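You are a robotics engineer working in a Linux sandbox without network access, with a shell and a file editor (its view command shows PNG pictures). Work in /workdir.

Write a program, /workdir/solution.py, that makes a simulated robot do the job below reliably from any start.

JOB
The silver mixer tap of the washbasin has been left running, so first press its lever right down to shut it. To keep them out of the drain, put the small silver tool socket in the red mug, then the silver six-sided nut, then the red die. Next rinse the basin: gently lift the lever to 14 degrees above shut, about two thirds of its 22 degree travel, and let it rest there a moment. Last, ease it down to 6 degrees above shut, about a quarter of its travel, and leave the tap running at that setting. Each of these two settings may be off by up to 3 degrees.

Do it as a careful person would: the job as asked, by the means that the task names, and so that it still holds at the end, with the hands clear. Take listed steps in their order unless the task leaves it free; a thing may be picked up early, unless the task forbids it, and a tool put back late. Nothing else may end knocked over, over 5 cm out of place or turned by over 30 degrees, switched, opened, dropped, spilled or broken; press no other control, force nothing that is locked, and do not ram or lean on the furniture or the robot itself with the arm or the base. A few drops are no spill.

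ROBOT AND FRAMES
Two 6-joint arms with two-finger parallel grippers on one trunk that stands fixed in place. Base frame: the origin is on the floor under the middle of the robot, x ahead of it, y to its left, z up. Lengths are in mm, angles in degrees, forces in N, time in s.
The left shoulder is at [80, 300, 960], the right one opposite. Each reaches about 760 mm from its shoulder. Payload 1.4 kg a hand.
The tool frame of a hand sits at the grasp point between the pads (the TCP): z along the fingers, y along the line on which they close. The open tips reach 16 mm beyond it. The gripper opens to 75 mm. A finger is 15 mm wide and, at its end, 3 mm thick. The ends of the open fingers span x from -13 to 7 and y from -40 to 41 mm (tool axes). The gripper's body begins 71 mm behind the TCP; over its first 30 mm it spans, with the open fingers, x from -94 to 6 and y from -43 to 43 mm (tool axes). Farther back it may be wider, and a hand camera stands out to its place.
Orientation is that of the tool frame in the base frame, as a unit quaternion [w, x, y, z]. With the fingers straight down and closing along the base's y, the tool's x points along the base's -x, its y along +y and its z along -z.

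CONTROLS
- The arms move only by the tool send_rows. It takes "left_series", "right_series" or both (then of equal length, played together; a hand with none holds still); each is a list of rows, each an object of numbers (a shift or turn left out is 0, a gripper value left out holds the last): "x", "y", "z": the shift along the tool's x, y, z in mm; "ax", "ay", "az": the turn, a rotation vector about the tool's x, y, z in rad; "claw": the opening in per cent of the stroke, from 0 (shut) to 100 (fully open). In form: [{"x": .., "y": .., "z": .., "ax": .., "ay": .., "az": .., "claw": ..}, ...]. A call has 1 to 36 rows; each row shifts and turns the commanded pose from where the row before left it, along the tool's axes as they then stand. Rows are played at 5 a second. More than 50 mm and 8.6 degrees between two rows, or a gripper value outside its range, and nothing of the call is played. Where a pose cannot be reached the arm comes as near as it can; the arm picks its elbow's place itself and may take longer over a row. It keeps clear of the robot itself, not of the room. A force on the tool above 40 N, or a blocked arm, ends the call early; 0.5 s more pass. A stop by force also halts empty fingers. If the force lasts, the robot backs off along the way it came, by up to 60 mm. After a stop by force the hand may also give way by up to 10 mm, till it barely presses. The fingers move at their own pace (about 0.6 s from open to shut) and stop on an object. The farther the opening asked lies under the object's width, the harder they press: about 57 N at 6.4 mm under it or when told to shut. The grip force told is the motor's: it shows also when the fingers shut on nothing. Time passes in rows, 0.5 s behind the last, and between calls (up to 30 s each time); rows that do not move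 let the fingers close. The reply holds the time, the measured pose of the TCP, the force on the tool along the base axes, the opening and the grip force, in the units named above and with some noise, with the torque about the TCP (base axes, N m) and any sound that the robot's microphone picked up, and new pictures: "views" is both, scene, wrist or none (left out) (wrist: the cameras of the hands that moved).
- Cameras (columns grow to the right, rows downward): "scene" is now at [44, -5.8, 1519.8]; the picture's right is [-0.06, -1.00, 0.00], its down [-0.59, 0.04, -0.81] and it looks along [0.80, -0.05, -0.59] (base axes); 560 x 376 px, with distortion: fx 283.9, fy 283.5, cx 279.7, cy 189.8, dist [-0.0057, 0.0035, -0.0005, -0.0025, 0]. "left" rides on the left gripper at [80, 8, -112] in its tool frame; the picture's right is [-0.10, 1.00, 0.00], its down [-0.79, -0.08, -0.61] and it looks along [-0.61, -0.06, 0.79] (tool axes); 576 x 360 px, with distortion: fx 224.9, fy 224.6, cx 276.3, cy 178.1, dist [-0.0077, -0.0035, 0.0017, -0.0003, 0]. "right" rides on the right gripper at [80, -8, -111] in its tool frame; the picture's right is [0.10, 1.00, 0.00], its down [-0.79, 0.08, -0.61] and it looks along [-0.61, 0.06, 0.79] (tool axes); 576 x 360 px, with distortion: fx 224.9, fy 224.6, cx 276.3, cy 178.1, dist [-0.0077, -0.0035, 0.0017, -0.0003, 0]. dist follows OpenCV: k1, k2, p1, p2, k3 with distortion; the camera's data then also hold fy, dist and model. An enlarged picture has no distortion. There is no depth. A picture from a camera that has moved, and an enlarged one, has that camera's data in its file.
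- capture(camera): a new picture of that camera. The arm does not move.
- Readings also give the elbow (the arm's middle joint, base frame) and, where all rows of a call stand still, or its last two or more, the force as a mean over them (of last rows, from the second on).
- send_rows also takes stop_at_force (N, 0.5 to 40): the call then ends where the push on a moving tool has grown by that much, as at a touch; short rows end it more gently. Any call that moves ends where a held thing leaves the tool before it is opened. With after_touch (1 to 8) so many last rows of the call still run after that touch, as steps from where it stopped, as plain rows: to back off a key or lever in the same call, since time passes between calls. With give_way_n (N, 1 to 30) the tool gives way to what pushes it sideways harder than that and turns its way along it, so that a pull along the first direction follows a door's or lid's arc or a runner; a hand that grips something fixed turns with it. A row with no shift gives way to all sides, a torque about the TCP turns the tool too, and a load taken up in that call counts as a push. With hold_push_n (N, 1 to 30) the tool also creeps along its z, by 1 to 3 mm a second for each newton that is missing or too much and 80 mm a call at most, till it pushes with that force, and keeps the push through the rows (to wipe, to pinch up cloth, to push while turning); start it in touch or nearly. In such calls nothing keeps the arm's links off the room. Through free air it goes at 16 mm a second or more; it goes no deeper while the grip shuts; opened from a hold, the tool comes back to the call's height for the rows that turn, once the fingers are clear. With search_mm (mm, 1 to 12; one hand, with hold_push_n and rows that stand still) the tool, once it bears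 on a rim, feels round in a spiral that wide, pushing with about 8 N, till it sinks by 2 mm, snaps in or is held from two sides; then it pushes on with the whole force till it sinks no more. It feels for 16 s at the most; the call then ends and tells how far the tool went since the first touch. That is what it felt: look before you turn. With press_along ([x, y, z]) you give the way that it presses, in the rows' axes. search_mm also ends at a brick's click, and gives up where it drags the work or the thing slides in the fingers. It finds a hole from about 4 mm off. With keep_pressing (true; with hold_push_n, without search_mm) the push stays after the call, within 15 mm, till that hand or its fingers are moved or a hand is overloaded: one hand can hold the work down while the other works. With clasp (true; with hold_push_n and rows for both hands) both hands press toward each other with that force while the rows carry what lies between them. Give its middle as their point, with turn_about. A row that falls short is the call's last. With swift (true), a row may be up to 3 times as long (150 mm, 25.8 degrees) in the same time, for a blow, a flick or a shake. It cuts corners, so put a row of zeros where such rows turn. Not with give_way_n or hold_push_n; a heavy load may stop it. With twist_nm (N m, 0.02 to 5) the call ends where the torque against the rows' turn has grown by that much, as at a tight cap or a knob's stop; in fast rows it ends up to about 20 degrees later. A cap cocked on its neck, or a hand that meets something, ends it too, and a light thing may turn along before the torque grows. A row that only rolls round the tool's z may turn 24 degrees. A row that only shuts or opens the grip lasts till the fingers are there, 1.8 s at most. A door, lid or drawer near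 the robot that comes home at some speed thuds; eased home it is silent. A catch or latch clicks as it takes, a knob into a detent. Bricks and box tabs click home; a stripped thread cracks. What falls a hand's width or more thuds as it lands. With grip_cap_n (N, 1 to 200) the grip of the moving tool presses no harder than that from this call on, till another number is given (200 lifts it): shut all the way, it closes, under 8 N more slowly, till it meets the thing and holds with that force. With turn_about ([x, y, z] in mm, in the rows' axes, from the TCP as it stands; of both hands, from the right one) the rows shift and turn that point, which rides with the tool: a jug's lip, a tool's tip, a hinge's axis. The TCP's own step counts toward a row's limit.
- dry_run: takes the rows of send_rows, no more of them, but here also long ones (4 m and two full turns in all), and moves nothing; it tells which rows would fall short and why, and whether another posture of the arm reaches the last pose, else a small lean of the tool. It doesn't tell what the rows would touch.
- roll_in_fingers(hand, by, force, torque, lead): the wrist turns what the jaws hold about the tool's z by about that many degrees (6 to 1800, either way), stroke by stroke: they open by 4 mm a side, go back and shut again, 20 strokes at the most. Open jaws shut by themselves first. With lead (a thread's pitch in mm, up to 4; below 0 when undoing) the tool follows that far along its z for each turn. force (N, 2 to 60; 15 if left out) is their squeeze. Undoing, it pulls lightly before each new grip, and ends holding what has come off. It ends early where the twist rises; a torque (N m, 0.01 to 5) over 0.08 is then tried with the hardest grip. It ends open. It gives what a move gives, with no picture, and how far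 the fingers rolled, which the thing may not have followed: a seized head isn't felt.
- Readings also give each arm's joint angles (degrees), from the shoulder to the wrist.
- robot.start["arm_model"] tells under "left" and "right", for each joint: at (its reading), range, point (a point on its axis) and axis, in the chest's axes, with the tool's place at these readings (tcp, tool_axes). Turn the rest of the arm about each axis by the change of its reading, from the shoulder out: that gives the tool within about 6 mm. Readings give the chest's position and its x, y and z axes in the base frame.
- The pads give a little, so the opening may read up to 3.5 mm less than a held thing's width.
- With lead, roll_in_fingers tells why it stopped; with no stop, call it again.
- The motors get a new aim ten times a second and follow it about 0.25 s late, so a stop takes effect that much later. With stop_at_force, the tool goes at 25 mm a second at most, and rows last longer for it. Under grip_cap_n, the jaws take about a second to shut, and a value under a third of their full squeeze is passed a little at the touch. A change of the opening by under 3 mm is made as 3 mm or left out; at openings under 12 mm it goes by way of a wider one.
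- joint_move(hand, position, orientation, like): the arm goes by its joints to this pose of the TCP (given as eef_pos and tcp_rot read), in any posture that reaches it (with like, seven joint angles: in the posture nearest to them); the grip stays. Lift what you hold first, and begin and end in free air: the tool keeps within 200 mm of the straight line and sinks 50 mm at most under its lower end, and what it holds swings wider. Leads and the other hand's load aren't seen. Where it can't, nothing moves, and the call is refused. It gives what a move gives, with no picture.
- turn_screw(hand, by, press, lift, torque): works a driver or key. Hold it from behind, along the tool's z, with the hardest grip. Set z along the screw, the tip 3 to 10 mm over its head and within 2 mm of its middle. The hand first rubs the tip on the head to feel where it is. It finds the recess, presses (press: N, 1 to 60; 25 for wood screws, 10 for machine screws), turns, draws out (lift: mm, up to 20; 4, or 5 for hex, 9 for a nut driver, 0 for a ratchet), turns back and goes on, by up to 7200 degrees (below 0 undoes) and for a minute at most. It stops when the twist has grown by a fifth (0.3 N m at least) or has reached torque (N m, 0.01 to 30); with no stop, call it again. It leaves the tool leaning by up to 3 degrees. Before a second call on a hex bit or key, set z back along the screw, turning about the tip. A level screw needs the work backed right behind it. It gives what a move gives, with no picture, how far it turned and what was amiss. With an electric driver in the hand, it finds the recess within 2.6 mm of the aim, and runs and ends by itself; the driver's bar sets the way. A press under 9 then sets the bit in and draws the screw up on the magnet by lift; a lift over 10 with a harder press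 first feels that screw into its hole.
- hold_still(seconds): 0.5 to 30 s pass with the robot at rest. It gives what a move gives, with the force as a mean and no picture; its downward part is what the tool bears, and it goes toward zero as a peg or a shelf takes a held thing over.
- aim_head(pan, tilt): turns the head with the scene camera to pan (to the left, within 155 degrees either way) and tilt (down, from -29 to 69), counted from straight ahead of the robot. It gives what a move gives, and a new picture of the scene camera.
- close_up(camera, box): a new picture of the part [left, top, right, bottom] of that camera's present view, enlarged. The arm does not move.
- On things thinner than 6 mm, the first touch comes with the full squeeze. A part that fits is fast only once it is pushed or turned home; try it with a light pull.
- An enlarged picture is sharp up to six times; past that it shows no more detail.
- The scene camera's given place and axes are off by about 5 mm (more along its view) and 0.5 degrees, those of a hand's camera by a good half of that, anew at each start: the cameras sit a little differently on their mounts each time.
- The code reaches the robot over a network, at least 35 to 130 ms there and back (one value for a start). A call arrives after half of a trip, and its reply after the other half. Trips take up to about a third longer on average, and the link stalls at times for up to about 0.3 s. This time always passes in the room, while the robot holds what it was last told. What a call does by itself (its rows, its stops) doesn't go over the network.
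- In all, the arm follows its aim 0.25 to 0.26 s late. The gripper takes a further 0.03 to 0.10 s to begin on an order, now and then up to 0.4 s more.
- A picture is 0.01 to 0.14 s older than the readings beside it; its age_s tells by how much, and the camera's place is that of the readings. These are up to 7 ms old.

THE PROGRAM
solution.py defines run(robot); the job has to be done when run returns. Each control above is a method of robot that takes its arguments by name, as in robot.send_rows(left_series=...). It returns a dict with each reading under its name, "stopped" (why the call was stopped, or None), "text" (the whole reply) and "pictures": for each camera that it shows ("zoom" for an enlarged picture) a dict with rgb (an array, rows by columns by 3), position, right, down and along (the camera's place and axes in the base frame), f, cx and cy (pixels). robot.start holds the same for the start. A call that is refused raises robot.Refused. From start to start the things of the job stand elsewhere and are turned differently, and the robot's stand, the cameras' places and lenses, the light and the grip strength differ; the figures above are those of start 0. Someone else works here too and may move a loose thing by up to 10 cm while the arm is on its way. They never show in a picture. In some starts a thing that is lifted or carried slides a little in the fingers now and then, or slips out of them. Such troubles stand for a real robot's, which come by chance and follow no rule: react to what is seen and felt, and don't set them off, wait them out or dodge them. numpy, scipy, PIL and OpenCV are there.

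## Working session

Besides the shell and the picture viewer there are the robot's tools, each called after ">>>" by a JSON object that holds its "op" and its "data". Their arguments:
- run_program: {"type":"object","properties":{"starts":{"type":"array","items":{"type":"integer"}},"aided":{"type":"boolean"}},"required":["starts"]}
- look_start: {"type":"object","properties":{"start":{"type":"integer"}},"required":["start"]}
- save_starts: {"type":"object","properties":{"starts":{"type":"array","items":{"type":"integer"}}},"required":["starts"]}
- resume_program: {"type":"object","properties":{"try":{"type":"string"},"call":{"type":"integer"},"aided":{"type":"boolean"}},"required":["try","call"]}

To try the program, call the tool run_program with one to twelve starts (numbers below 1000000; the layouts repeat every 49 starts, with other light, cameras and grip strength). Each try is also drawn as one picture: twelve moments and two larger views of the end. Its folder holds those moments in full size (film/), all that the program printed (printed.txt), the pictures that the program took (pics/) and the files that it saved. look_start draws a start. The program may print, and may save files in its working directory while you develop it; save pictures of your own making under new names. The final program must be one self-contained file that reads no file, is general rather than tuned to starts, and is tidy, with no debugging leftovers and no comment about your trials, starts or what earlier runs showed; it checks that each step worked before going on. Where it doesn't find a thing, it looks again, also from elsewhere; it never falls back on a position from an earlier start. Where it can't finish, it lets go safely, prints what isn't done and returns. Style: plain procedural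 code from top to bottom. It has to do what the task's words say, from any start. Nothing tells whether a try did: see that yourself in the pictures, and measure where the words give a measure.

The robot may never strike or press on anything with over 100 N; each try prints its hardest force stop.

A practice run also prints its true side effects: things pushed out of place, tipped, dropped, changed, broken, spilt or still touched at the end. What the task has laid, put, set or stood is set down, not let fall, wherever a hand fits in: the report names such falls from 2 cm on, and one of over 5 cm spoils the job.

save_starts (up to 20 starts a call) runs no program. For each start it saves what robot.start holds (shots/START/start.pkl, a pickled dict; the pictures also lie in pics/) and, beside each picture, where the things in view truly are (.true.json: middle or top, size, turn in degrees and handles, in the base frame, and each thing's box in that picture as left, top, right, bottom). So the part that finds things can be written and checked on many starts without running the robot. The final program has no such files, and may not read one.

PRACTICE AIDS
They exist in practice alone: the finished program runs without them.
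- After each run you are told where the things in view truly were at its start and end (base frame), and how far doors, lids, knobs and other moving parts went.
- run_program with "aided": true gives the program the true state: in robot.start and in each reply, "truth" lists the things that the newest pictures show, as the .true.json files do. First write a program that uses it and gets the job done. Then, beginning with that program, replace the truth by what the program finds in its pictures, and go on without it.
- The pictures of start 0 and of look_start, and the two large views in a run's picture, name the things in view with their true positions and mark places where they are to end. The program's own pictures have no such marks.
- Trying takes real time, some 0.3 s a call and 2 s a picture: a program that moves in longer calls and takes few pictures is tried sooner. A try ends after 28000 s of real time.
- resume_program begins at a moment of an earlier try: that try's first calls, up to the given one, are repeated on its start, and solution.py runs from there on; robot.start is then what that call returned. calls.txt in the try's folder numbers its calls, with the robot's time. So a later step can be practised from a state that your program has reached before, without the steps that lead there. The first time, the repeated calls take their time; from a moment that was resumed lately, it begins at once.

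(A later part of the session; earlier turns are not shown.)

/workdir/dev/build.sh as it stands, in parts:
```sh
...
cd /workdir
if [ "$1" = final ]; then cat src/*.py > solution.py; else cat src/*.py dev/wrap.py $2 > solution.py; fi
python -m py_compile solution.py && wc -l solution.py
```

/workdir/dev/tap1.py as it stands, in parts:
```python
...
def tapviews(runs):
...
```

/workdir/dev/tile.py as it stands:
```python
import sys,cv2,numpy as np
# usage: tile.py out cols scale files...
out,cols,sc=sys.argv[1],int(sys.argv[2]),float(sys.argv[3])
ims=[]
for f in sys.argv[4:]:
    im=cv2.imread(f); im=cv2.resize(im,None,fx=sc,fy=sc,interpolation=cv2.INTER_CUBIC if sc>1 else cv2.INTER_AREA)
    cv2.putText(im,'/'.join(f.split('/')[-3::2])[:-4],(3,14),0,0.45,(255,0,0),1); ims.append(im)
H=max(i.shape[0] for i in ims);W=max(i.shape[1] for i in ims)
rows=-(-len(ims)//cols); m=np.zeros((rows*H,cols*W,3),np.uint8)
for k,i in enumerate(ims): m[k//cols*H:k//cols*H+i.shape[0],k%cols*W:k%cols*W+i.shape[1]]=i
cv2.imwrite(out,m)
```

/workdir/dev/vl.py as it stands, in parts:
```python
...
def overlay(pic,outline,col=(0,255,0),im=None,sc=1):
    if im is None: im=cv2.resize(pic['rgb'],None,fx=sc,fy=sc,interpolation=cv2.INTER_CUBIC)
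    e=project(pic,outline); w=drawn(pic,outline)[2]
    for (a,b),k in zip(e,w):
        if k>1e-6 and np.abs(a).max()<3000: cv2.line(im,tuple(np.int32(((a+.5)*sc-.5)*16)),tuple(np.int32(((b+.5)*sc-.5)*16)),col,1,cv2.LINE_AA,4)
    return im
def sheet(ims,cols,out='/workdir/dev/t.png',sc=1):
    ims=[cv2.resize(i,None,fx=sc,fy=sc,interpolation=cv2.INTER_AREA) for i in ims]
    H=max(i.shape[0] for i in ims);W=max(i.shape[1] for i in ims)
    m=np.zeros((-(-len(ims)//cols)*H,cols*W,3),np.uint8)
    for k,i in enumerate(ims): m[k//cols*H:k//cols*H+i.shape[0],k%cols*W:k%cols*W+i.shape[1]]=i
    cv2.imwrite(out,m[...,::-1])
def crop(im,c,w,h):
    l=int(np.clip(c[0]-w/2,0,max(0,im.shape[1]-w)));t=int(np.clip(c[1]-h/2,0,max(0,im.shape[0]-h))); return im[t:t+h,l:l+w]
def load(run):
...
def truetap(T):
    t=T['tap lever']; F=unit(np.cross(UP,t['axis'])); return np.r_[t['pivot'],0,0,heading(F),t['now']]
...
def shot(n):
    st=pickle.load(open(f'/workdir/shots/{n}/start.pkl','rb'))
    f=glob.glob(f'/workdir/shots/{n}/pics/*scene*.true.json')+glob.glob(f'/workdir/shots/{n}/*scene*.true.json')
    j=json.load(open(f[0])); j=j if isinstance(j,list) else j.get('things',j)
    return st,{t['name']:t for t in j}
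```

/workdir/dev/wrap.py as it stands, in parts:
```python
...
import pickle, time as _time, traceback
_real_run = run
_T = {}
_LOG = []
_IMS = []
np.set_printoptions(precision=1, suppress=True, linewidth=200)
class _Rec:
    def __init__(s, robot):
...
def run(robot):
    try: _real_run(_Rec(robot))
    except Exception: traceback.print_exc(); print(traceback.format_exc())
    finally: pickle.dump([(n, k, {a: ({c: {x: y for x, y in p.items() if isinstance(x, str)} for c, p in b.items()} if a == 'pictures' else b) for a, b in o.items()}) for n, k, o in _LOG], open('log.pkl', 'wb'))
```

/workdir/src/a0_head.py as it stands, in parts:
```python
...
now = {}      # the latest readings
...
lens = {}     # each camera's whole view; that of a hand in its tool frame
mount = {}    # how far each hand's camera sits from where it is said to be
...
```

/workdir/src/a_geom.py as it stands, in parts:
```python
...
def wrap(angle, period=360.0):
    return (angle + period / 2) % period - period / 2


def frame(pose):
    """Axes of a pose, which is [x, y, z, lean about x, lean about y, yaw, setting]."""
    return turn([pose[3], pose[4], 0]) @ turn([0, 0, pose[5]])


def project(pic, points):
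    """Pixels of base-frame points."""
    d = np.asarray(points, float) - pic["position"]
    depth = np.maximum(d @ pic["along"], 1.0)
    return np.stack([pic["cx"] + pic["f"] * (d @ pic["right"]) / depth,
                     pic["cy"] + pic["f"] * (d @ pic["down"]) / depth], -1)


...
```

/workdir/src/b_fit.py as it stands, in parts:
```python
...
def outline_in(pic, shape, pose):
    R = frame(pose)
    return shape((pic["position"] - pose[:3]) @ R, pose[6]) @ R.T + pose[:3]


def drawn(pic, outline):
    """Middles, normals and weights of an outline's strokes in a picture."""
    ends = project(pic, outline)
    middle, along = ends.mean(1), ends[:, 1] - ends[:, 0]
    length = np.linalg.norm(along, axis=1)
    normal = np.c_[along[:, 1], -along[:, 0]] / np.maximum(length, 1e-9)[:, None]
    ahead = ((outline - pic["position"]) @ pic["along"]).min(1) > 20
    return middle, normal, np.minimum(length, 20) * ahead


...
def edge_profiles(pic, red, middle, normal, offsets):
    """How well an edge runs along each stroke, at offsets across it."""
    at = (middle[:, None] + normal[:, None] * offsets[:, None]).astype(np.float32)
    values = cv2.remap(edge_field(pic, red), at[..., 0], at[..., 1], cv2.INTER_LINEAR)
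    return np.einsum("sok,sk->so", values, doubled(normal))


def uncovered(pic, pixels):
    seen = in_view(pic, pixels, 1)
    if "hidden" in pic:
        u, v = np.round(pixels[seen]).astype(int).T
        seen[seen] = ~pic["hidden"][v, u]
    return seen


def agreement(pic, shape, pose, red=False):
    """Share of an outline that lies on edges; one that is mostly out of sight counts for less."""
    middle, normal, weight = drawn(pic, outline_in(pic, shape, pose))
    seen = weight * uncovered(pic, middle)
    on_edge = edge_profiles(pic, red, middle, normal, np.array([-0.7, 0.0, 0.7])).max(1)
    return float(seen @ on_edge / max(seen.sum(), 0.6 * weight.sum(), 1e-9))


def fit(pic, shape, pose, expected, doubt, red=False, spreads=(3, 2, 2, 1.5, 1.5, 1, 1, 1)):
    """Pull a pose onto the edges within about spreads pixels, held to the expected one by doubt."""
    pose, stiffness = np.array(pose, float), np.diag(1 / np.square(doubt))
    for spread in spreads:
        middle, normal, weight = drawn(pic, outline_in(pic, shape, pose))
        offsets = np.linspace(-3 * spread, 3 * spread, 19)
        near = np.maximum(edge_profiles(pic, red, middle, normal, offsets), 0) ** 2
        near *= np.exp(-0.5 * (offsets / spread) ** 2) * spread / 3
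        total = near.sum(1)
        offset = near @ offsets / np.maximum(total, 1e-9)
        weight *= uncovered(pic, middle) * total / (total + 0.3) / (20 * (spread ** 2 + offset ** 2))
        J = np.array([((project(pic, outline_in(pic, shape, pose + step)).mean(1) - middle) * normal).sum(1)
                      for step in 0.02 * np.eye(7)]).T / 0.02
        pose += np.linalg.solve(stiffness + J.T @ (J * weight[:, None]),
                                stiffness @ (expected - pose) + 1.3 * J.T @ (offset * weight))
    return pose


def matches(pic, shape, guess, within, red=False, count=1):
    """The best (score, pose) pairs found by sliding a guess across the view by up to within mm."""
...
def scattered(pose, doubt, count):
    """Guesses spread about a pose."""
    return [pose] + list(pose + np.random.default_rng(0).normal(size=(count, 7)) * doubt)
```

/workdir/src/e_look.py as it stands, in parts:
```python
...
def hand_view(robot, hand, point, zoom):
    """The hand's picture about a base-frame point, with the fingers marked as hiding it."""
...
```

>>> {"op": "run_program", "data": {"starts": [2,5,10,16], "aided": true}}

```text
start 2: the program ran to its end; ended at 283 s after 219 calls; force stops 0; side effects: none; picture: runs/015_start2/film.png
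truly, at the start (base frame, mm): tap lever middle [719.0, -479.0, 1001.0], turned to 20.0 degrees (shut 0.0, open 22.0); socket middle [482.0, -213.0, 863.0], turned -26.0 degrees; mug middle [700.0, -5.0, 898.0], turned 51.0 degrees; nut middle [593.0, -90.0, 854.0], turned -129.0 degrees; dice middle [618.0, -59.0, 858.0], turned -129.0 degrees; plug middle [670.0, -568.0, 863.0], turned -129.0 degrees; right vanity unit door middle [327.0, -417.0, 461.0], turned to 0.0 degrees (shut 0.0, open 108.0)
truly, at the end (base frame, mm): tap lever middle [716.0, -477.0, 997.0], turned to 3.9 degrees (shut 0.0, open 22.0); mug middle [700.0, -5.0, 898.0], turned 51.0 degrees; nut middle [709.0, -17.0, 860.0], turned -179.0 degrees; dice middle [695.0, -4.0, 864.0], turned -129.0 degrees; guest towel middle [158.0, -625.0, 1114.0], its own corners [[95.0, -588.0, 987.0], [216.0, -692.0, 993.0], [218.0, -658.0, 991.0], [94.0, -559.0, 1000.0]], 7% lying open; soap dispenser pump middle [544.0, -725.0, 1008.0], slid to -0.0 (shut 0.0, open 13.0); soap dispenser middle [536.0, -730.0, 918.0], turned -149.0 degrees
truly, parts that move: tap lever turns from 0 (shut) to 22 (open) degrees: 20 at the start, -0 to 20 on the way, 3.9 at the end; right vanity unit door turns from 0 (shut) to 108 (open) degrees: 0 at the start, 0 to 0 on the way, 0 at the end; soap dispenser pump slides from 0 (shut) to 13 (open) mm: -0 at the start, -0 to -0 on the way, -0 at the end; left vanity unit door turns from 0 (shut) to 108 (open) degrees: 0 at the start, 0 to 0 on the way, 0 at the end
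-5.9  4.  -2.8 -0.4  5.   5.8] true 3.9 off [-1.5  4.4 -2.6] F [-3.3, 1.4, 1.6] s0.52 [0.5s]
#198 t251 tap_from_hand [ 3.3 -5.3  4.2 -3.1 -0.6  5.2  6. ] true 3.9 off [-1.3  4.3 -3.4] F [-3.3, 1.4, 1.6] s0.53 [0.4s]
#199 t254 grip right 75 -> 74.9 0.0 N at [ 669.2 -444.8 1016.8] [0.0s]
#200 t255 go right [ 628.  -426.8 1016.8] err [-0.5 -0.7 -0.4] lean 0 q4 116 F [4.0, -1.9, -1.1] [0.0s]
#201 t257 go right [ 550.1 -392.7 1016.8] err [-0.3 -0.8 -1.6] lean 0 q4 137 F [3.4, -1.7, -1.6] [0.0s]
#202 t261 go right [ 242.7 -525.2 1010. ] err [-1.4 -0.3 -0.1] lean 0 q4 143 F [3.8, -1.2, 3.3] [0.0s]
#203 t261 tap_from_head [ 722.5 -482.6  980.4    0.3    0.3  141.1    2.5] true [730.0, -488.0, 985.0] 3.9 s0.51 [0.3s]
#204 t265 go right [ 550.3 -382.8 1027.5] err [ 0.2 -0.1 -4.6] lean 1 q4 136 F [-4.1, 0.2, 0.2] [0.0s]
#205 t265 tap_from_hand [ 7.7 -0.2  5.  -1.4  0.8  0.6  1.5] true 3.9 off [  3.1  10.4 135.9] F [-4.1, 0.2, 0.2] s0.54 [0.7s]
#206 t267 go right [ 616.8 -410.  1025. ] err [-0.6 -1.8 -2.4] lean 1 q4 118 F [-4.3, 1.6, 0.9] [0.0s]
#207 t267 tap_from_hand [ 5.7 -4.8  5.1 -1.9  0.9  3.   2.2] true 3.9 off [-5.6  3.1 63.9] F [-4.3, 1.6, 0.9] s0.57 [0.5s]
#208 t269 go right [ 642.8 -430.6 1022.4] err [-1.2 -2.2 -2.9] lean 1 q4 110 F [-4.2, 0.4, 1.6] [0.0s]
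#209 t269 tap_from_hand [ 3.7 -4.6  5.1 -2.4  0.3  3.5  3. ] true 3.9 off [ 1.6  2.8 29.4] F [-4.2, 0.4, 1.6] s0.56 [0.5s]
#210 t272 go right [ 669.2 -443.4 1019.4] err [ 0.4 -1.  -2. ] lean 0 q4 102 F [-3.7, 0.9, 2.4] [0.0s]
#211 t272 tap_from_hand [ 2.6 -4.4  4.6 -3.3 -0.1  4.3  4.4] true 3.9 off [-0.2  1.9 -2.7] F [-3.7, 0.9, 2.4] s0.53 [0.6s]
#212 t273 nod 2.0 z 1017.5 [0.0s]
#213 t273 tap_from_hand [ 2.5 -5.1  4.6 -3.1 -0.4  4.9  5.8] true 3.9 off [-1.4  3.3 -3. ] F [-2.5, 1.3, 1.1] s0.53 [0.4s]
#214 t273 tap_from_hand [ 1.9 -4.4  4.8 -3.3 -0.5  5.   5.8] true 3.9 off [-1.1  3.2 -4. ] F [-2.5, 1.3, 1.1] s0.54 [0.4s]
#215 t276 grip right 75 -> 74.9 0.0 N at [ 669.6 -444.8 1017.5] [0.0s]
#216 t277 go right [ 628.4 -426.6 1017.5] err [-0.3 -0.6 -0.6] lean 0 q4 116 F [4.7, -1.6, -1.2] [0.0s]
#217 t279 go right [ 550.7 -392.3 1017.5] err [ 0.2 -0.8 -1.4] lean 0 q4 137 F [5.0, -1.1, -1.2] [0.0s]
#218 t283 go right [ 243.  -524.9 1010. ] err [-0.9 -1.7  0.9] lean 1 q4 143 F [2.4, 0.0, 1.1] [0.0s]
#219 t283 tap_from_head [ 722.8 -482.9  979.6    0.3    0.4  141.1    2.6] true [730.0, -488.0, 985.0] 3.9 s0.51 [0.3s]
#219 t283 rinse ==> ['leave the tap running low'] [25.1s]
Not done: leave the tap running low

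start 5: the program ran to its end; ended at 203 s after 178 calls; force stops 0; side effects: none; picture: runs/015_start5/film.png
truly, at the start (base frame, mm): tap lever middle [813.0, -132.0, 1001.0], turned to 20.0 degrees (shut 0.0, open 22.0); socket middle [461.0, 28.0, 863.0], turned 71.0 degrees; mug middle [505.0, 230.0, 898.0], turned 89.0 degrees; nut middle [474.0, 111.0, 854.0], turned 165.0 degrees; dice middle [478.0, 145.0, 858.0], turned 30.0 degrees; guest towel middle [461.0, -593.0, 1114.0], its own corners [[389.0, -602.0, 987.0], [548.0, -610.0, 993.0], [528.0, -582.0, 991.0], [370.0, -581.0, 1000.0]], 7% lying open; right vanity unit door middle [465.0, -325.0, 461.0], turned to 0.0 degrees (shut 0.0, open 108.0); plug middle [828.0, -232.0, 863.0], turned -91.0 degrees; soap dispenser middle [823.0, -442.0, 918.0], turned -111.0 degrees
truly, at the end (base frame, mm): tap lever middle [809.0, -132.0, 998.0], turned to 7.4 degrees (shut 0.0, open 22.0); socket middle [515.0, 205.0, 864.0], turned 87.0 degrees; mug middle [504.0, 230.0, 898.0], turned 89.0 degrees; nut middle [488.0, 216.0, 860.0], turned -177.0 degrees; guest towel middle [461.0, -593.0, 1114.0], its own corners [[389.0, -602.0, 987.0], [548.0, -610.0, 993.0], [528.0, -582.0, 991.0], [370.0, -581.0, 1000.0]], 7% lying open
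truly, parts that move: tap lever turns from 0 (shut) to 22 (open) degrees: 20 at the start, -0 to 20 on the way, 7.4 at the end; right vanity unit door turns from 0 (shut) to 108 (open) degrees: 0 at the start, 0 to 0 on the way, 0 at the end; soap dispenser pump slides from 0 (shut) to 13 (open) mm: -0 at the start, -0 to -0 on the way, -0 at the end; left vanity unit door turns from 0 (shut) to 108 (open) degrees: 0 at the start, 0 to 0 on the way, 0 at the end
2 -4.  -0.3  1.5  1.4 13.2] true 13.4 off [ -2.3 -11.1  -0.8] F [4.3, 1.0, -2.5] s0.42 [0.5s]
#148 t170 nod -11.1 z 1038.6 [0.0s]
#149 t172 nod -10.8 z 1037.8 [0.0s]
#150 t173 nod -10.0 z 1029.4 [0.0s]
#151 t173 tap_from_hand [15.5  6.7 -4.4 -0.6  1.4  1.6 13.9] true 14.1 off [-0.4 -1.2 -2.7] F [-3.4, -0.5, -1.2] s0.46 [0.5s]
#153 t178 nod -6.6 z 1024.4 [0.0s]
#154 t178 tap_from_hand [14.6  6.2 -4.4 -0.6  1.2  1.8 14.1] true 14.1 off [-0.9  3.7 -3.8] F [-0.7, 0.8, -1.1] s0.45 [0.4s]
#155 t180 nod -6.8 z 1017.5 [0.0s]
#156 t180 tap_from_hand [14.9  6.1 -4.2 -0.7  1.2  1.7 14. ] true 14.1 off [-0.9 10.7 -3.6] F [-1.1, -0.7, -1.4] s0.44 [0.4s]
#157 t181 nod -6.8 z 1011.3 [0.0s]
#158 t181 tap_from_hand [15.3  6.2 -4.4 -0.6  1.5  1.8 13.6] true 14.0 off [-1.1 16.4 -3.4] F [-1.8, -0.2, -1.2] s0.43 [0.5s]
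#159 t183 nod -6.2 z 1010.8 [0.0s]
#160 t183 tap_from_hand [15.7  5.8 -4.7 -0.6  1.7  1.7 13.2] true 13.8 off [-1.8 16.5 -2.9] F [-1.5, 0.7, -1.0] s0.44 [0.5s]
#161 t184 nod -5.8 z 1008.9 [0.0s]
#162 t184 tap_from_hand [15.7  5.4 -5.3 -0.6  1.7  1.8 12.2] true 12.7 off [-1.9 16.6 -3.2] F [-1.5, 0.1, -0.1] s0.45 [0.4s]
#163 t186 nod -4.6 z 1005.4 [0.0s]
#164 t186 tap_from_hand [16.2  5.9 -5.  -0.6  2.   1.7  9.4] true 10.6 off [-1.4 17.3 -2.7] F [3.2, -0.4, 0.0] s0.45 [0.4s]
#165 t187 nod -2.0 z 1001.9 [0.0s]
#166 t187 tap_from_hand [17.1  5.9 -5.4 -0.6  2.1  1.7  7.5] true 8.8 off [-1.7 18.3 -2.2] F [-1.5, 0.5, -0.7] s0.43 [0.4s]
#167 t189 nod -2.0 z 1001.6 [0.0s]
#168 t189 tap_from_hand [17.2  5.9 -5.5 -0.6  2.2  1.6  7.2] true 8.6 off [-1.7 18.3 -2. ] F [2.5, 0.1, -1.5] s0.44 [0.4s]
#169 t190 nod -2.0 z 1000.2 [0.0s]
#170 t190 tap_from_hand [17.1  5.6 -5.5 -0.5  2.1  1.7  6.3] true 7.5 off [-2.  18.6 -1.8] F [-0.9, 0.6, -0.7] s0.44 [0.5s]
#171 t192 nod 18.7 z 1006.6 [0.0s]
#172 t194 nod 12.3 z 1018.4 [0.0s]
#173 t194 tap_from_hand [17.1  6.  -5.4 -0.3  2.   1.7  6.4] true 7.4 off [-1.8  0.4 -1.2] F [2.5, 0.6, 0.5] s0.48 [0.4s]
#174 t196 grip right 75 -> 75.0 0.0 N at [ 762.5 -130.6 1019.6] [0.0s]
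#175 t197 go right [ 717.9 -136.7 1019.6] err [ 0.4  0.8 -0.8] lean 0 q4 85 F [5.6, 0.8, -0.3] [0.0s]
#176 t199 go right [ 633.7 -148.2 1019.6] err [ 0.4  1.4 -0.6] lean 0 q4 113 F [3.9, 0.5, -0.7] [0.0s]
#177 t203 go right [ 343.4 -362.9 1010. ] err [0.6 0.7 2.8] lean 1 q4 143 F [1.8, 0.9, 1.5] [0.0s]
#178 t203 tap_from_head [ 814.9 -139.4  981.5   -0.2    0.1  179.6    4.7] true [826.0, -132.0, 985.0] 7.4 s0.53 [0.3s]
#178 t203 rinse ==> [] [10.6s]
The job is done.

start 10: the program ran to its end; ended at 112 s after 89 calls; force stops 0; side effects: none; picture: runs/015_start10/film.png
truly, at the start (base frame, mm): tap lever middle [865.0, -157.0, 1001.0], turned to 20.0 degrees (shut 0.0, open 22.0); socket middle [515.0, 39.0, 863.0], turned 35.0 degrees; mug middle [541.0, 190.0, 898.0], turned 92.0 degrees; nut middle [501.0, -35.0, 854.0], turned -100.0 degrees; dice middle [520.0, 110.0, 858.0], turned -179.0 degrees; right vanity unit door middle [527.0, -366.0, 461.0], turned to 0.0 degrees (shut 0.0, open 108.0)
truly, at the end (base frame, mm): tap lever middle [861.0, -157.0, 996.0], turned to -0.0 degrees (shut 0.0, open 22.0); socket middle [515.0, 39.0, 863.0], turned 35.0 degrees; mug middle [541.0, 190.0, 898.0], turned 92.0 degrees; nut middle [501.0, -35.0, 854.0], turned -100.0 degrees; dice middle [520.0, 110.0, 858.0], turned -179.0 degrees; guest towel middle [535.0, -634.0, 1114.0], its own corners [[463.0, -646.0, 987.0], [622.0, -646.0, 993.0], [602.0, -620.0, 991.0], [443.0, -626.0, 1000.0]], 7% lying open
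truly, parts that move: tap lever turns from 0 (shut) to 22 (open) degrees: 20 at the start, -0 to 20 on the way, -0 at the end; right vanity unit door turns from 0 (shut) to 108 (open) degrees: 0 at the start, 0 to 0 on the way, 0 at the end; soap dispenser pump slides from 0 (shut) to 13 (open) mm: -0 at the start, -0 to -0 on the way, -0 at the end
0s]
#65 t81 tap_from_head [ 878.  -166.   986.    -0.2    0.1  181.3    2.8] true [879.0, -157.0, 985.0] -0.0 s0.43 [0.3s]
#66 t85 go right [ 678.1 -179.6 1032.3] err [-0.8  0.3 -1.3] lean 0 q4 99 F [-5.4, 0.2, 0.1] [0.0s]
#67 t85 tap_from_hand [ 7.1  5.8 -7.9 -1.7 -0.6  1.6  1.2] true -0.0 off [  4.1  -7.6 138.9] F [-5.4, 0.2, 0.1] s0.50 [0.7s]
#68 t88 go right [ 749.3 -168.7 1015.6] err [ 0.2 -0.6  0.2] lean 0 q4 73 F [-6.4, -1.1, 1.0] [0.0s]
#69 t88 tap_from_hand [ 7.3  7.6 -6.  -1.6 -0.2  1.6 -0.4] true -0.0 off [ 2.2  0.3 65.5] F [-6.4, -1.1, 1.0] s0.51 [0.5s]
#70 t90 go right [ 782.4 -163.1 1013.4] err [ 0.8 -1.3  0.2] lean 0 q4 56 F [-9.2, -1.7, 0.5] [0.0s]
#71 t90 tap_from_hand [ 8.   9.5 -5.7 -2.1 -0.8  2.3  0.3] true -0.0 off [ 2.6  0.4 31.9] F [-9.2, -1.7, 0.5] s0.41 [0.5s]
#72 t92 go right [ 814.5 -158.  1011.1] err [-0.2 -2.2  1.1] lean 0 q4 28 F [-17.1, -2.9, 0.4] [0.0s]
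#73 t92 tap_from_hand [ 5.1 10.8 -6.2 -1.5 -1.   2.8  1.9] true -0.0 off [ 2.9  0.1 -2.5] F [-17.1, -2.9, 0.4] s0.43 [0.5s]
#74 t94 nod -9.0 z 1004.7 [0.0s]
#75 t94 tap_from_hand [ 5.2 10.7 -5.6 -1.5 -1.1  2.7  1.3] true -0.0 off [ 2.3  7.2 -3.1] F [0.8, -0.3, 1.5] s0.43 [0.4s]
#76 t96 nod -9.0 z 993.8 [0.0s]
#77 t96 tap_from_hand [ 4.9 11.2 -4.  -1.7 -0.6  2.5 -0.3] true -0.0 off [ 2.8 18.4 -3.8] F [-7.2, -1.0, -0.9] s0.43 [0.4s]
#78 t98 nod -9.0 z 992.6 [0.0s]
#79 t98 tap_from_hand [ 5.4 11.5 -4.5 -1.9 -0.6  3.4  0.3] true -0.0 off [ 1.8 19.8 -3.5] F [4.9, 0.1, 0.8] s0.41 [0.4s]
#80 t99 nod -9.0 z 992.3 [0.0s]
#81 t99 tap_from_hand [ 5.3 11.2 -5.  -1.8 -0.5  3.3  0.2] true -0.0 off [ 1.7 19.6 -3.4] F [4.1, 0.5, 1.0] s0.40 [0.5s]
#82 t101 nod 19.9 z 992.8 [0.0s]
#83 t103 nod 19.4 z 1008.9 [0.0s]
#84 t103 tap_from_hand [ 6.  10.4 -5.1 -1.9 -1.   2.4  1. ] true -0.0 off [ 1.9  3.4 -2.5] F [2.8, -0.5, -0.4] s0.42 [0.4s]
#85 t105 grip right 75 -> 75.0 0.1 N at [ 814.9 -159.1 1008.8] [0.0s]
#86 t106 go right [ 770.2 -164.6 1008.8] err [-1.4 -1.7 -3.2] lean 0 q4 65 F [7.8, 0.6, -0.4] [0.0s]
#87 t108 go right [ 685.9 -175.1 1008.8] err [ 0.5 -1.7 -1.2] lean 0 q4 98 F [4.6, 0.4, 0.8] [0.0s]
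#88 t112 go right [ 344.9 -353.6 1010. ] err [-0.2 -2.   5. ] lean 1 q4 143 F [2.3, 0.8, 1.6] [0.0s]
#89 t112 tap_from_head [ 877.5 -166.   986.4   -0.3    0.1  181.2    2.6] true [879.0, -157.0, 985.0] -0.0 s0.44 [0.2s]
#89 t112 shut_tap ==> False [15.2s]
Not done: shut the tap; put the socket in the mug; put the nut in the mug; put the die in the mug; rinse the basin; leave the tap running low

start 16: the program ran to its end; ended at 107 s after 87 calls; force stops 0; side effects: none; picture: runs/015_start16/film.png
truly, at the start (base frame, mm): tap lever middle [609.0, -595.0, 1001.0], turned to 20.0 degrees (shut 0.0, open 22.0); socket middle [445.0, -245.0, 863.0], turned -102.0 degrees; mug middle [594.0, -121.0, 898.0], turned 51.0 degrees; nut middle [479.0, -199.0, 854.0], turned 151.0 degrees; dice middle [512.0, -174.0, 858.0], turned -129.0 degrees; plastic cup middle [822.0, -356.0, 900.0], turned -129.0 degrees; toothbrush middle [815.0, -380.0, 948.0], turned -105.0 degrees; toothbrush middle [829.0, -332.0, 948.0], turned 79.0 degrees; left vanity unit door middle [465.0, -225.0, 461.0], turned to 0.0 degrees (shut 0.0, open 108.0)
truly, at the end (base frame, mm): tap lever middle [606.0, -593.0, 996.0], turned to -0.0 degrees (shut 0.0, open 22.0); socket middle [445.0, -245.0, 863.0], turned -102.0 degrees; mug middle [594.0, -121.0, 898.0], turned 51.0 degrees; nut middle [479.0, -199.0, 854.0], turned 151.0 degrees; dice middle [512.0, -174.0, 858.0], turned -129.0 degrees; guest towel middle [47.0, -736.0, 1114.0], its own corners [[-16.0, -699.0, 987.0], [104.0, -803.0, 993.0], [106.0, -770.0, 991.0], [-17.0, -670.0, 1000.0]], 7% lying open; soap dispenser pump middle [432.0, -839.0, 1008.0], slid to -0.0 (shut 0.0, open 13.0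); plug middle [559.0, -684.0, 863.0], turned -129.0 degrees; soap dispenser middle [424.0, -844.0, 918.0], turned -149.0 degrees
truly, parts that move: tap lever turns from 0 (shut) to 22 (open) degrees: 20 at the start, -0 to 20 on the way, -0 at the end; left vanity unit door turns from 0 (shut) to 108 (open) degrees: 0 at the start, 0 to 0 on the way, 0 at the end; soap dispenser pump slides from 0 (shut) to 13 (open) mm: -0 at the start, -0 to -0 on the way, -0 at the end
.5 -540.2 1028.8] err [-1.3  0.3  0.8] lean 0 q4 133 F [2.9, -1.6, -0.7] [0.0s]
#65 t78 go right [ 442.  -495.7 1028.8] err [-0.1 -0.2 -0.4] lean 0 q4 152 F [4.2, -2.1, -1.6] [0.0s]
#66 t82 go right [ 245.2 -523.5 1010. ] err [-0.6 -0.5  3.7] lean 1 q4 142 F [0.9, -0.4, -0.8] [0.0s]
#67 t82 tap_from_head [ 619.7 -600.2  983.4   -0.1    0.2  141.6    1.7] true [620.0, -604.0, 985.0] -0.0 s0.50 [0.2s]
#68 t86 go right [ 455.5 -485.5 1028.3] err [-0.9  0.3 -4.4] lean 1 q4 150 F [-0.5, -0.2, 3.1] [0.0s]
#69 t86 tap_from_hand [ -3.3 -12.5  26.3   3.1  -3.2   1.   -0.3] true -0.0 off [-15.9  29.3 131.3] F [-0.5, -0.2, 3.1] s0.60 [0.7s]
#70 t89 go right [ 504.4 -535.2 1044.4] err [-0.4 -0.  -2.6] lean 0 q4 133 F [-2.8, 3.3, 0.2] [0.0s]
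#71 t89 tap_from_hand [-7.5 -8.9 23.9  1.5 -4.3  1.6 -0.4] true -0.0 off [ 1.  -2.4 59.1] F [-2.8, 3.3, 0.2] s0.56 [0.5s]
#72 t90 go right [ 527.1 -548.8 1036.3] err [-0.3  1.4 -3.6] lean 0 q4 127 F [-2.5, 3.3, 1.3] [0.0s]
#73 t90 tap_from_hand [-9.6 -7.  23.1  1.2 -4.4  2.5 -0.5] true -0.0 off [-1.5  2.5 29.9] F [-2.5, 3.3, 1.3] s0.53 [0.5s]
#74 t92 go right [ 551.4 -564.7 1033.7] err [-0.2  1.  -2.3] lean 0 q4 120 F [-3.4, 2.5, 0.4] [0.0s]
#75 t92 tap_from_hand [-9.1 -8.7 20.7  1.8 -4.1  3.   0.5] true -0.0 off [-2.6  2.1  2. ] F [-3.4, 2.5, 0.4] s0.47 [0.5s]
#76 t94 nod -9.0 z 1021.7 [0.0s]
#77 t94 tap_from_hand [-10.7  -8.5  21.1   1.2  -4.7   3.6   1.1] true -0.0 off [-3.5 11.7 -1.6] F [-1.4, 1.9, 1.6] s0.48 [0.4s]
#78 t96 nod -9.0 z 1014.0 [0.0s]
#79 t96 tap_from_hand [-11.9  -7.5  21.9   0.6  -5.    3.9   1.5] true -0.0 off [-3.3 19.7 -4. ] F [0.8, -0.1, 0.1] s0.54 [0.4s]
#80 t98 nod 19.8 z 1028.5 [0.0s]
#81 t99 nod 5.3 z 1034.2 [0.0s]
#82 t99 tap_from_hand [-11.8  -4.3  21.7   0.2  -5.2   3.9   1.9] true -0.0 off [-1.6 -0.8 -4.6] F [-3.1, 2.8, 2.2] s0.48 [0.4s]
#83 t100 grip right 75 -> 75.0 0.1 N at [ 552.4 -563.9 1034.5] [0.0s]
#84 t102 go right [ 513.9 -540.6 1034.5] err [-0.5  1.  -1.2] lean 0 q4 133 F [4.3, -2.5, 0.4] [0.0s]
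#85 t104 go right [ 441.3 -496.5 1034.5] err [-0.5  0.5  1.1] lean 0 q4 152 F [1.9, -2.4, 0.0] [0.0s]
#86 t107 go right [ 245.3 -523.4 1010. ] err [ 0.4 -0.3  2.8] lean 1 q4 142 F [1.5, -0.9, -1.5] [0.0s]
#87 t107 tap_from_head [ 619.3 -599.8  982.5   -0.1    0.2  141.7    2.3] true [620.0, -604.0, 985.0] -0.0 s0.52 [0.2s]
#87 t107 shut_tap ==> False [14.7s]
Not done: shut the tap; put the socket in the mug; put the nut in the mug; put the die in the mug; rinse the basin; leave the tap running low
```

```bash
cd /workdir && python - <<'E'
s=open('dev/wrap.py').read()
s=s.replace("_real_run = run\n","_real_run = run\nimport builtins\n_OUT = []\ndef print(*a):\n    _OUT.append(' '.join(map(str, a)))\n")
s=s.replace("    finally: pickle.dump(","    finally:\n        open('trace.txt', 'w').write('\\n'.join(_OUT) + '\\n'); builtins.print('\\n'.join(l[:150] for l in _OUT if '!!' in l or '==> False' in l or 'Error' in l or 'done' in l))\n        pickle.dump(")
open('dev/wrap.py','w').write(s)
E
cat > dev/h1.py <<'E'
from vl import *
ims=[]
for r in ('012_start0','015_start2','015_start5','015_start10','015_start16'):
    V=[v for v in load(r) if v['cam']=='scene' and v['zoom']]
    n=0
    for v in V:
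        t=truetap(v['T']); c=project(v['pic'],t[:3]+frame(t)@[30,0,-45])
        if np.linalg.norm(c-[280,188])<45 and v['pic']['f']>1350:
            n+=1
            if n>3: continue
            ims.append(cv2.resize(crop(v['pic']['rgb'],project(v['pic'],t[:3]+frame(t)@[40,0,-5]),130,130),None,fx=2.2,fy=2.2,interpolation=cv2.INTER_CUBIC))
            cv2.putText(ims[-1],f'{r} {t[6]}',(3,14),0,.5,(255,0,0),1)
sheet(ims,5)
E
cd dev && python h1.py
```

```text
(no output)
```

View /workdir/dev/t.png

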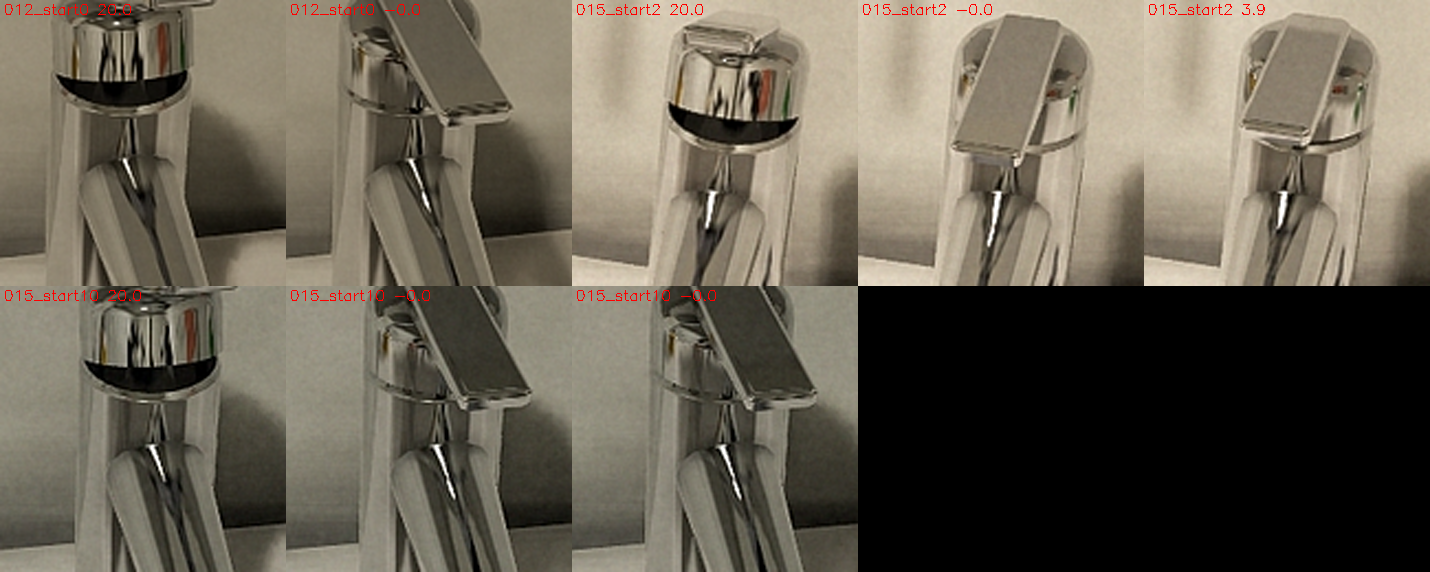

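```bash
cd /workdir && ls runs/015_start2/dbg_19* runs/015_start5/dbg_1[456]* | tr '\n' ' '; python dev/tile.py dev/t.png 3 0.9 runs/015_start2/dbg_198.jpg runs/015_start2/dbg_205.jpg runs/015_start5/dbg_151.jpg runs/015_start5/dbg_170.jpg runs/015_start10/dbg_073.jpg runs/015_start16/dbg_082.jpg
```

```text
runs/015_start2/dbg_191.jpg runs/015_start2/dbg_193.jpg runs/015_start2/dbg_195.jpg runs/015_start2/dbg_197.jpg runs/015_start2/dbg_198.jpg runs/015_start5/dbg_141.jpg runs/015_start5/dbg_143.jpg runs/015_start5/dbg_145.jpg runs/015_start5/dbg_147.jpg runs/015_start5/dbg_151.jpg runs/015_start5/dbg_154.jpg runs/015_start5/dbg_156.jpg runs/015_start5/dbg_158.jpg runs/015_start5/dbg_160.jpg runs/015_start5/dbg_162.jpg runs/015_start5/dbg_164.jpg runs/015_start5/dbg_166.jpg runs/015_start5/dbg_168.jpg 
```

View /workdir/dev/t.png

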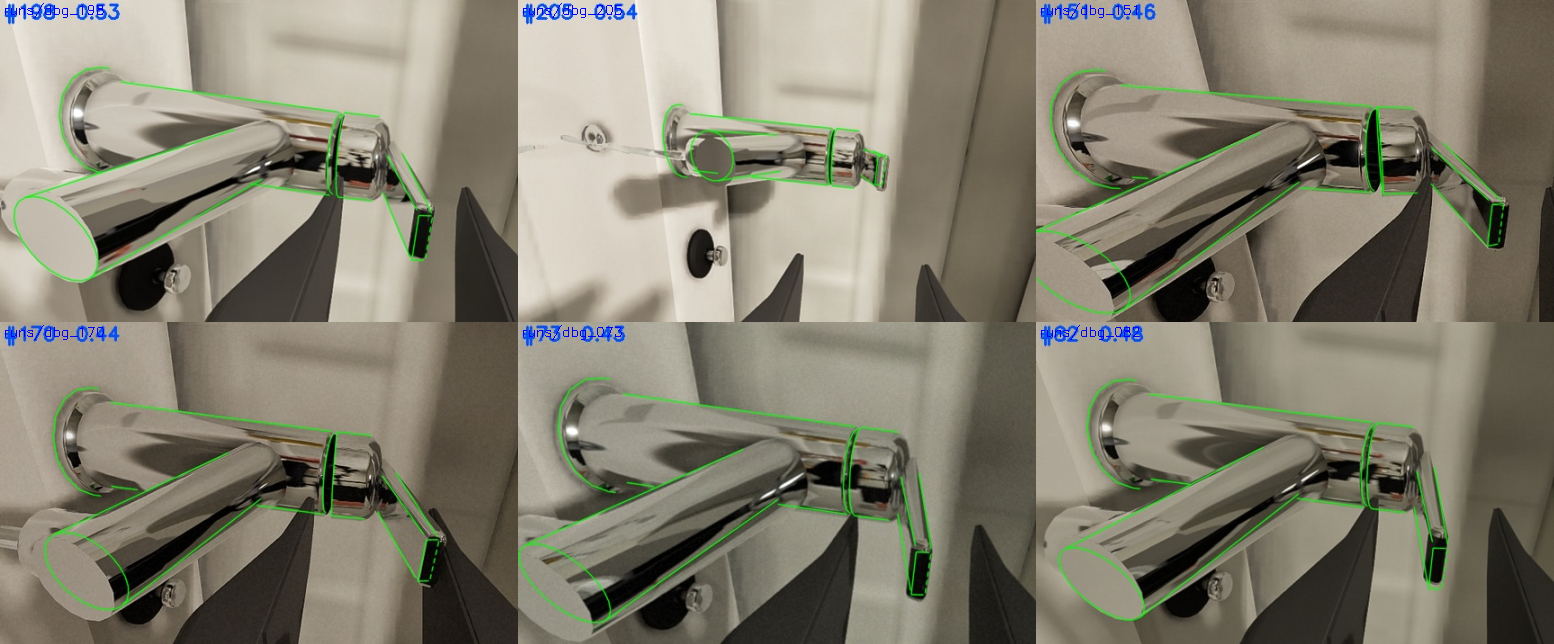

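```bash
cd /workdir && python - <<'E'
s=open('src/b_fit.py').read()
old=s[s.index("        middle, normal, weight = drawn(pic, outline_in(pic, shape, pose))\n        offsets"):s.index("        pose += np.linalg.solve")]
new='''        R = frame(pose)
        eye = (pic["position"] - pose[:3]) @ R
        local, reset = shape(eye, pose[6]), shape(eye, pose[6] + 0.02)
        middle, normal, weight = drawn(pic, local @ R.T + pose[:3])
        offsets = np.linspace(-3 * spread, 3 * spread, 19)
        near = np.maximum(edge_profiles(pic, red, middle, normal, offsets), 0) ** 2
        near *= np.exp(-0.5 * (offsets / spread) ** 2) * spread / 3
        total = near.sum(1)
        offset = near @ offsets / np.maximum(total, 1e-9)
        weight *= uncovered(pic, middle) * total / (total + 0.3) / (20 * (spread ** 2 + offset ** 2))
        nudged = [local @ frame(other).T + other[:3] for other in pose + 0.02 * np.eye(7)[:6]] + [reset @ R.T + pose[:3]]
        J = ((project(pic, nudged).mean(2) - middle) * normal).sum(2).T / 0.02
'''
s=s.replace(old,new)
open('src/b_fit.py','w').write(s)
E
cat > dev/k0.py <<'E'
# collect tap views with truth -> tapviews.pkl (pic incl. hidden, prior pose, true angle)
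from vl import *
import re
out=[]
for r in sys.argv[1:]:
    tr=glob.glob(f'/workdir/runs/{r}/trace.txt') or [f'/workdir/runs/{r}/printed.txt']
    lines=open(tr[0]).read().split('\n'); V={v['i']:v for v in load(r)}
    head=None; mt=np.zeros(3)
    for l in lines:
        m=re.match(r'#(\d+) t\d+ (tap_from_head|tap_from_hand|check_mount right) \[([^\]]*)\]',l)
        if not m: continue
        i=int(m[1]); a=np.array(m[3].split(),float)
        if m[2].startswith('check'): mt=a; continue
        v=V[i]; pic=dict(v['pic'])
        if m[2]=='tap_from_head': head=a; pose=a
        else:
            pose=np.r_[head[:6]+a[:6],a[6]]; now.update(v['st']); mount['right']=mt
            class Rb:
                def close_up(s,**k): return {'pictures':{'zoom':pic}}
            lens['right']={**pic}; pic=hand_view(Rb(),'right',pose[:3],2)
        out.append(dict(run=r,i=i,cam=v['cam'],pic=pic,pose=pose,true=v['T']['tap lever']['now'],tt=truetap(v['T']),st={k:v['st'][k] for k in ('right_eef_pos','right_tcp_rot','right_gripper_width')}))
pickle.dump(out,open('/workdir/dev/tapviews.pkl','wb')); print(len(out))
E
cat > dev/k1.py <<'E'
from vl import *
D=pickle.load(open('tapviews.pkl','rb'))
ims=[]
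for r,i in (('015_start2',198),('015_start2',205),('015_start5',151),('015_start5',170),('015_start10',73),('015_start16',82)):
    d=[d for d in D if d['run']==r and d['i']==i][0]; pic=d['pic']; t=time.time()
    doubt=np.array([8,8,8,3,3,4,3.]); res=[]
    for g in scattered(d['pose'],doubt*.6,60):
        m=matches(pic,tap_shape,g,25)
        if not m: continue
        p=fit(pic,tap_shape,m[0][1],d['pose'],doubt*2,spreads=(6,5,4,3,3,2,2,1.5,1,1,1)); res.append((agreement(pic,tap_shape,p),p))
    res.sort(key=lambda r:-r[0]); print(r,i,d['true'],'%.1fs'%(time.time()-t),'was %.2f'%agreement(pic,tap_shape,d['pose']),d['pose'][6]); 
    for s,p in res[:12:4]: print('   %.2f'%s,np.r_[p[:6]-d['pose'][:6],p[6]])
    ims.append(overlay(pic,outline_in(pic,tap_shape,res[0][1])))
sheet(ims,3,sc=.9)
E
cd dev && python k0.py 012_start0 015_start2 015_start5 015_start10 015_start16 && python k1.py
```

```text
178
015_start2 198 3.9 2.1s was 0.53 6.0
   0.53 [-0.2  0.3  0.2 -0.1 -0.   0.1  5.9]
   0.52 [-0.6  1.1  1.5 -0.1  0.5 -1.2  3.4]
   0.52 [-0.4  1.   1.4 -0.1  0.5 -1.2  3.5]
015_start2 205 3.9 1.9s was 0.54 1.5
   0.60 [ 1.7 -0.9 -0.5  0.1  0.9  1.6  3.1]
   0.58 [ 0.9 -0.1 -0.2 -0.1  0.8  1.4  1.3]
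   0.57 [ 1.  -0.3 -0.3  0.   0.8  1.5  2. ]
015_start5 151 14.1 2.1s was 0.46 13.9
   0.49 [-4.4  1.3  1.4 -1.1 -1.5  0.4 14.1]
   0.49 [-4.3  1.2  1.3 -0.6 -1.4  0.6 14.5]
   0.48 [-4.3  1.   1.3 -0.5 -1.4  0.5 15.1]
015_start5 170 7.5 2.1s was 0.44 6.3
   0.47 [-5.1  1.3  1.8 -1.6 -2.6  1.5  7.9]
   0.47 [-5.   1.1  1.5 -0.8 -1.7  1.4  7.8]
   0.46 [-5.   1.1  1.4 -0.5 -1.7  1.6  8.1]
015_start10 73 -0.0 2.1s was 0.44 1.9
   0.46 [-5.2  1.2  1.  -0.8 -2.3  1.   3.8]
   0.44 [-0.9  0.2  0.2 -0.1 -0.4  0.3  2.3]
   0.43 [-2.1  0.4  0.3 -0.2 -1.   0.7  3. ]
015_start16 82 -0.0 2.1s was 0.48 1.9
   0.50 [-0.2  0.3  0.  -0.1 -0.2  0.2  1.7]
   0.49 [-0.2  0.2  0.  -0.1 -0.1  0.1  1.6]
   0.49 [-0.2  0.2  0.  -0.1 -0.1  0.1  1.7]
```

View /workdir/dev/t.png

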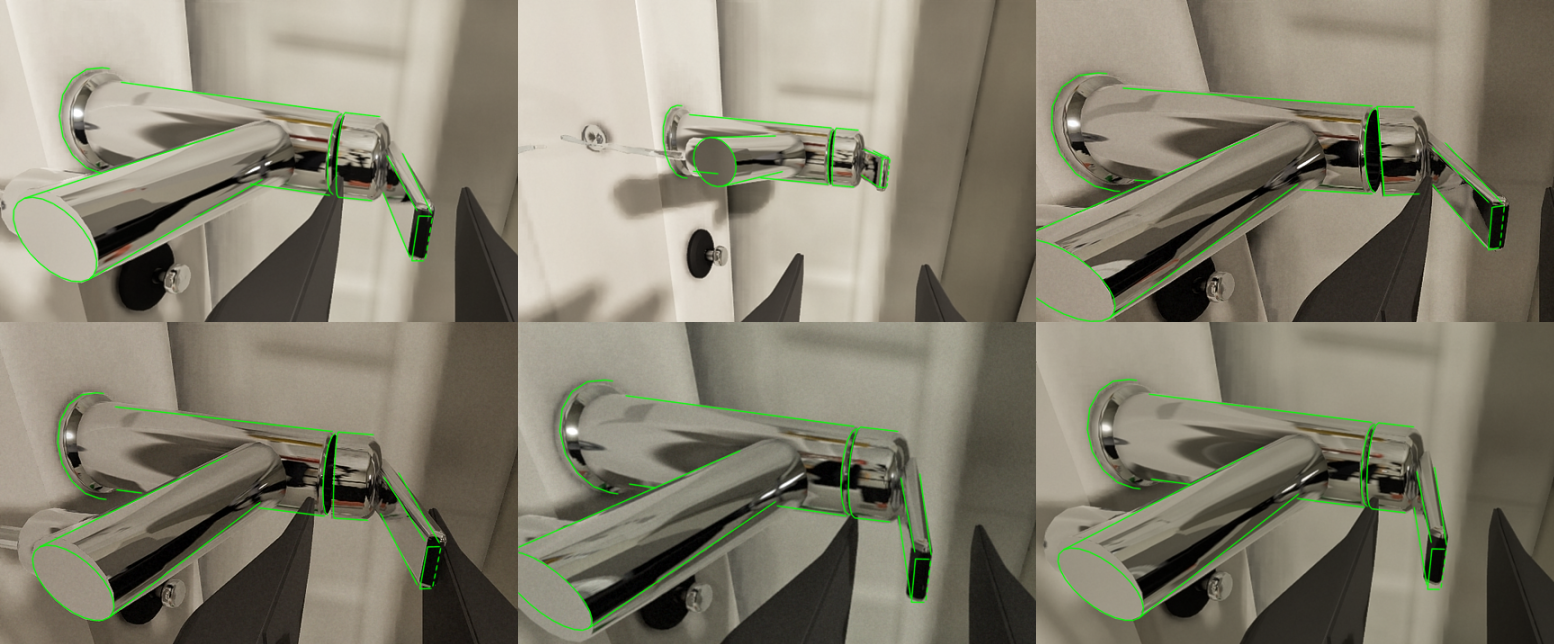

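```bash
cd /workdir/dev && cat > q.py <<'E'
from vl import *
for n in range(0,30,2):
    try: st,T=shot(n)
    except Exception as e: continue
    t=T.get('tap lever')
    if not t: continue
    p=truetap(T); R=frame(p); print(n,(np.array(t['handles'][0])-p[:3])@R,(np.array(t['centre'])-p[:3])@R,t['now'],t['pivot'][2],end=' | ')
D=pickle.load(open('tapviews.pkl','rb')); ims=[]
for r,i in (('015_start2',198),('015_start5',151),('015_start5',170),('015_start10',73),('015_start16',82),('012_start0',21)):
    d=[d for d in D if d['run']==r and d['i']==i][0]; pic=d['pic']
    c=project(pic,d['pose'][:3]+frame(d['pose'])@[48,0,22]); ims.append(cv2.resize(crop(pic['rgb'],c,170,200),None,fx=3,fy=3,interpolation=cv2.INTER_CUBIC)); cv2.putText(ims[-1],f'{r} {d["true"]}',(3,14),0,.5,(255,0,0),1)
sheet(ims,3)
E
python q.py
```

```text
0 [62.  -0.2 52. ] [14.  -0.3 16. ] 20.0 985.0 | 2 [62.6 -0.  52. ] [14.2 -0.2 16. ] 20.0 985.0 | 4 [62.1  0.5 52. ] [13.   0.5 16. ] 20.0 985.0 | 6 [63.   0.1 52. ] [14.  -0.4 16. ] 20.0 985.0 | 8 [62.   0.8 52. ] [14.   0.7 16. ] 20.0 985.0 | 10 [62.  -0.5 52. ] [14.  -0.6 16. ] 20.0 985.0 | 12 [62.3 -0.4 52. ] [14.   0.3 16. ] 20.0 985.0 | 14 [62.4  0.1 52. ] [14.1  0.4 16. ] 20.0 985.0 | 16 [61.8 -0.2 52. ] [14.2 -0.1 16. ] 20.0 985.0 | 18 [62.   0.5 52. ] [13.   0.5 16. ] 20.0 985.0 | 20 [62.1 -0.1 52. ] [14.   0.3 16. ] 20.0 985.0 | 22 [61.4 -0.2 52. ] [13.1 -0.6 16. ] 20.0 985.0 | 24 [63.1  0.1 52. ] [14.  -0.3 16. ] 20.0 985.0 | 26 [63.   0.3 52. ] [14.   0.3 16. ] 20.0 985.0 | 28 [62.3  0.2 52. ] [14.   0.4 16. ] 20.0 985.0 | 
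```

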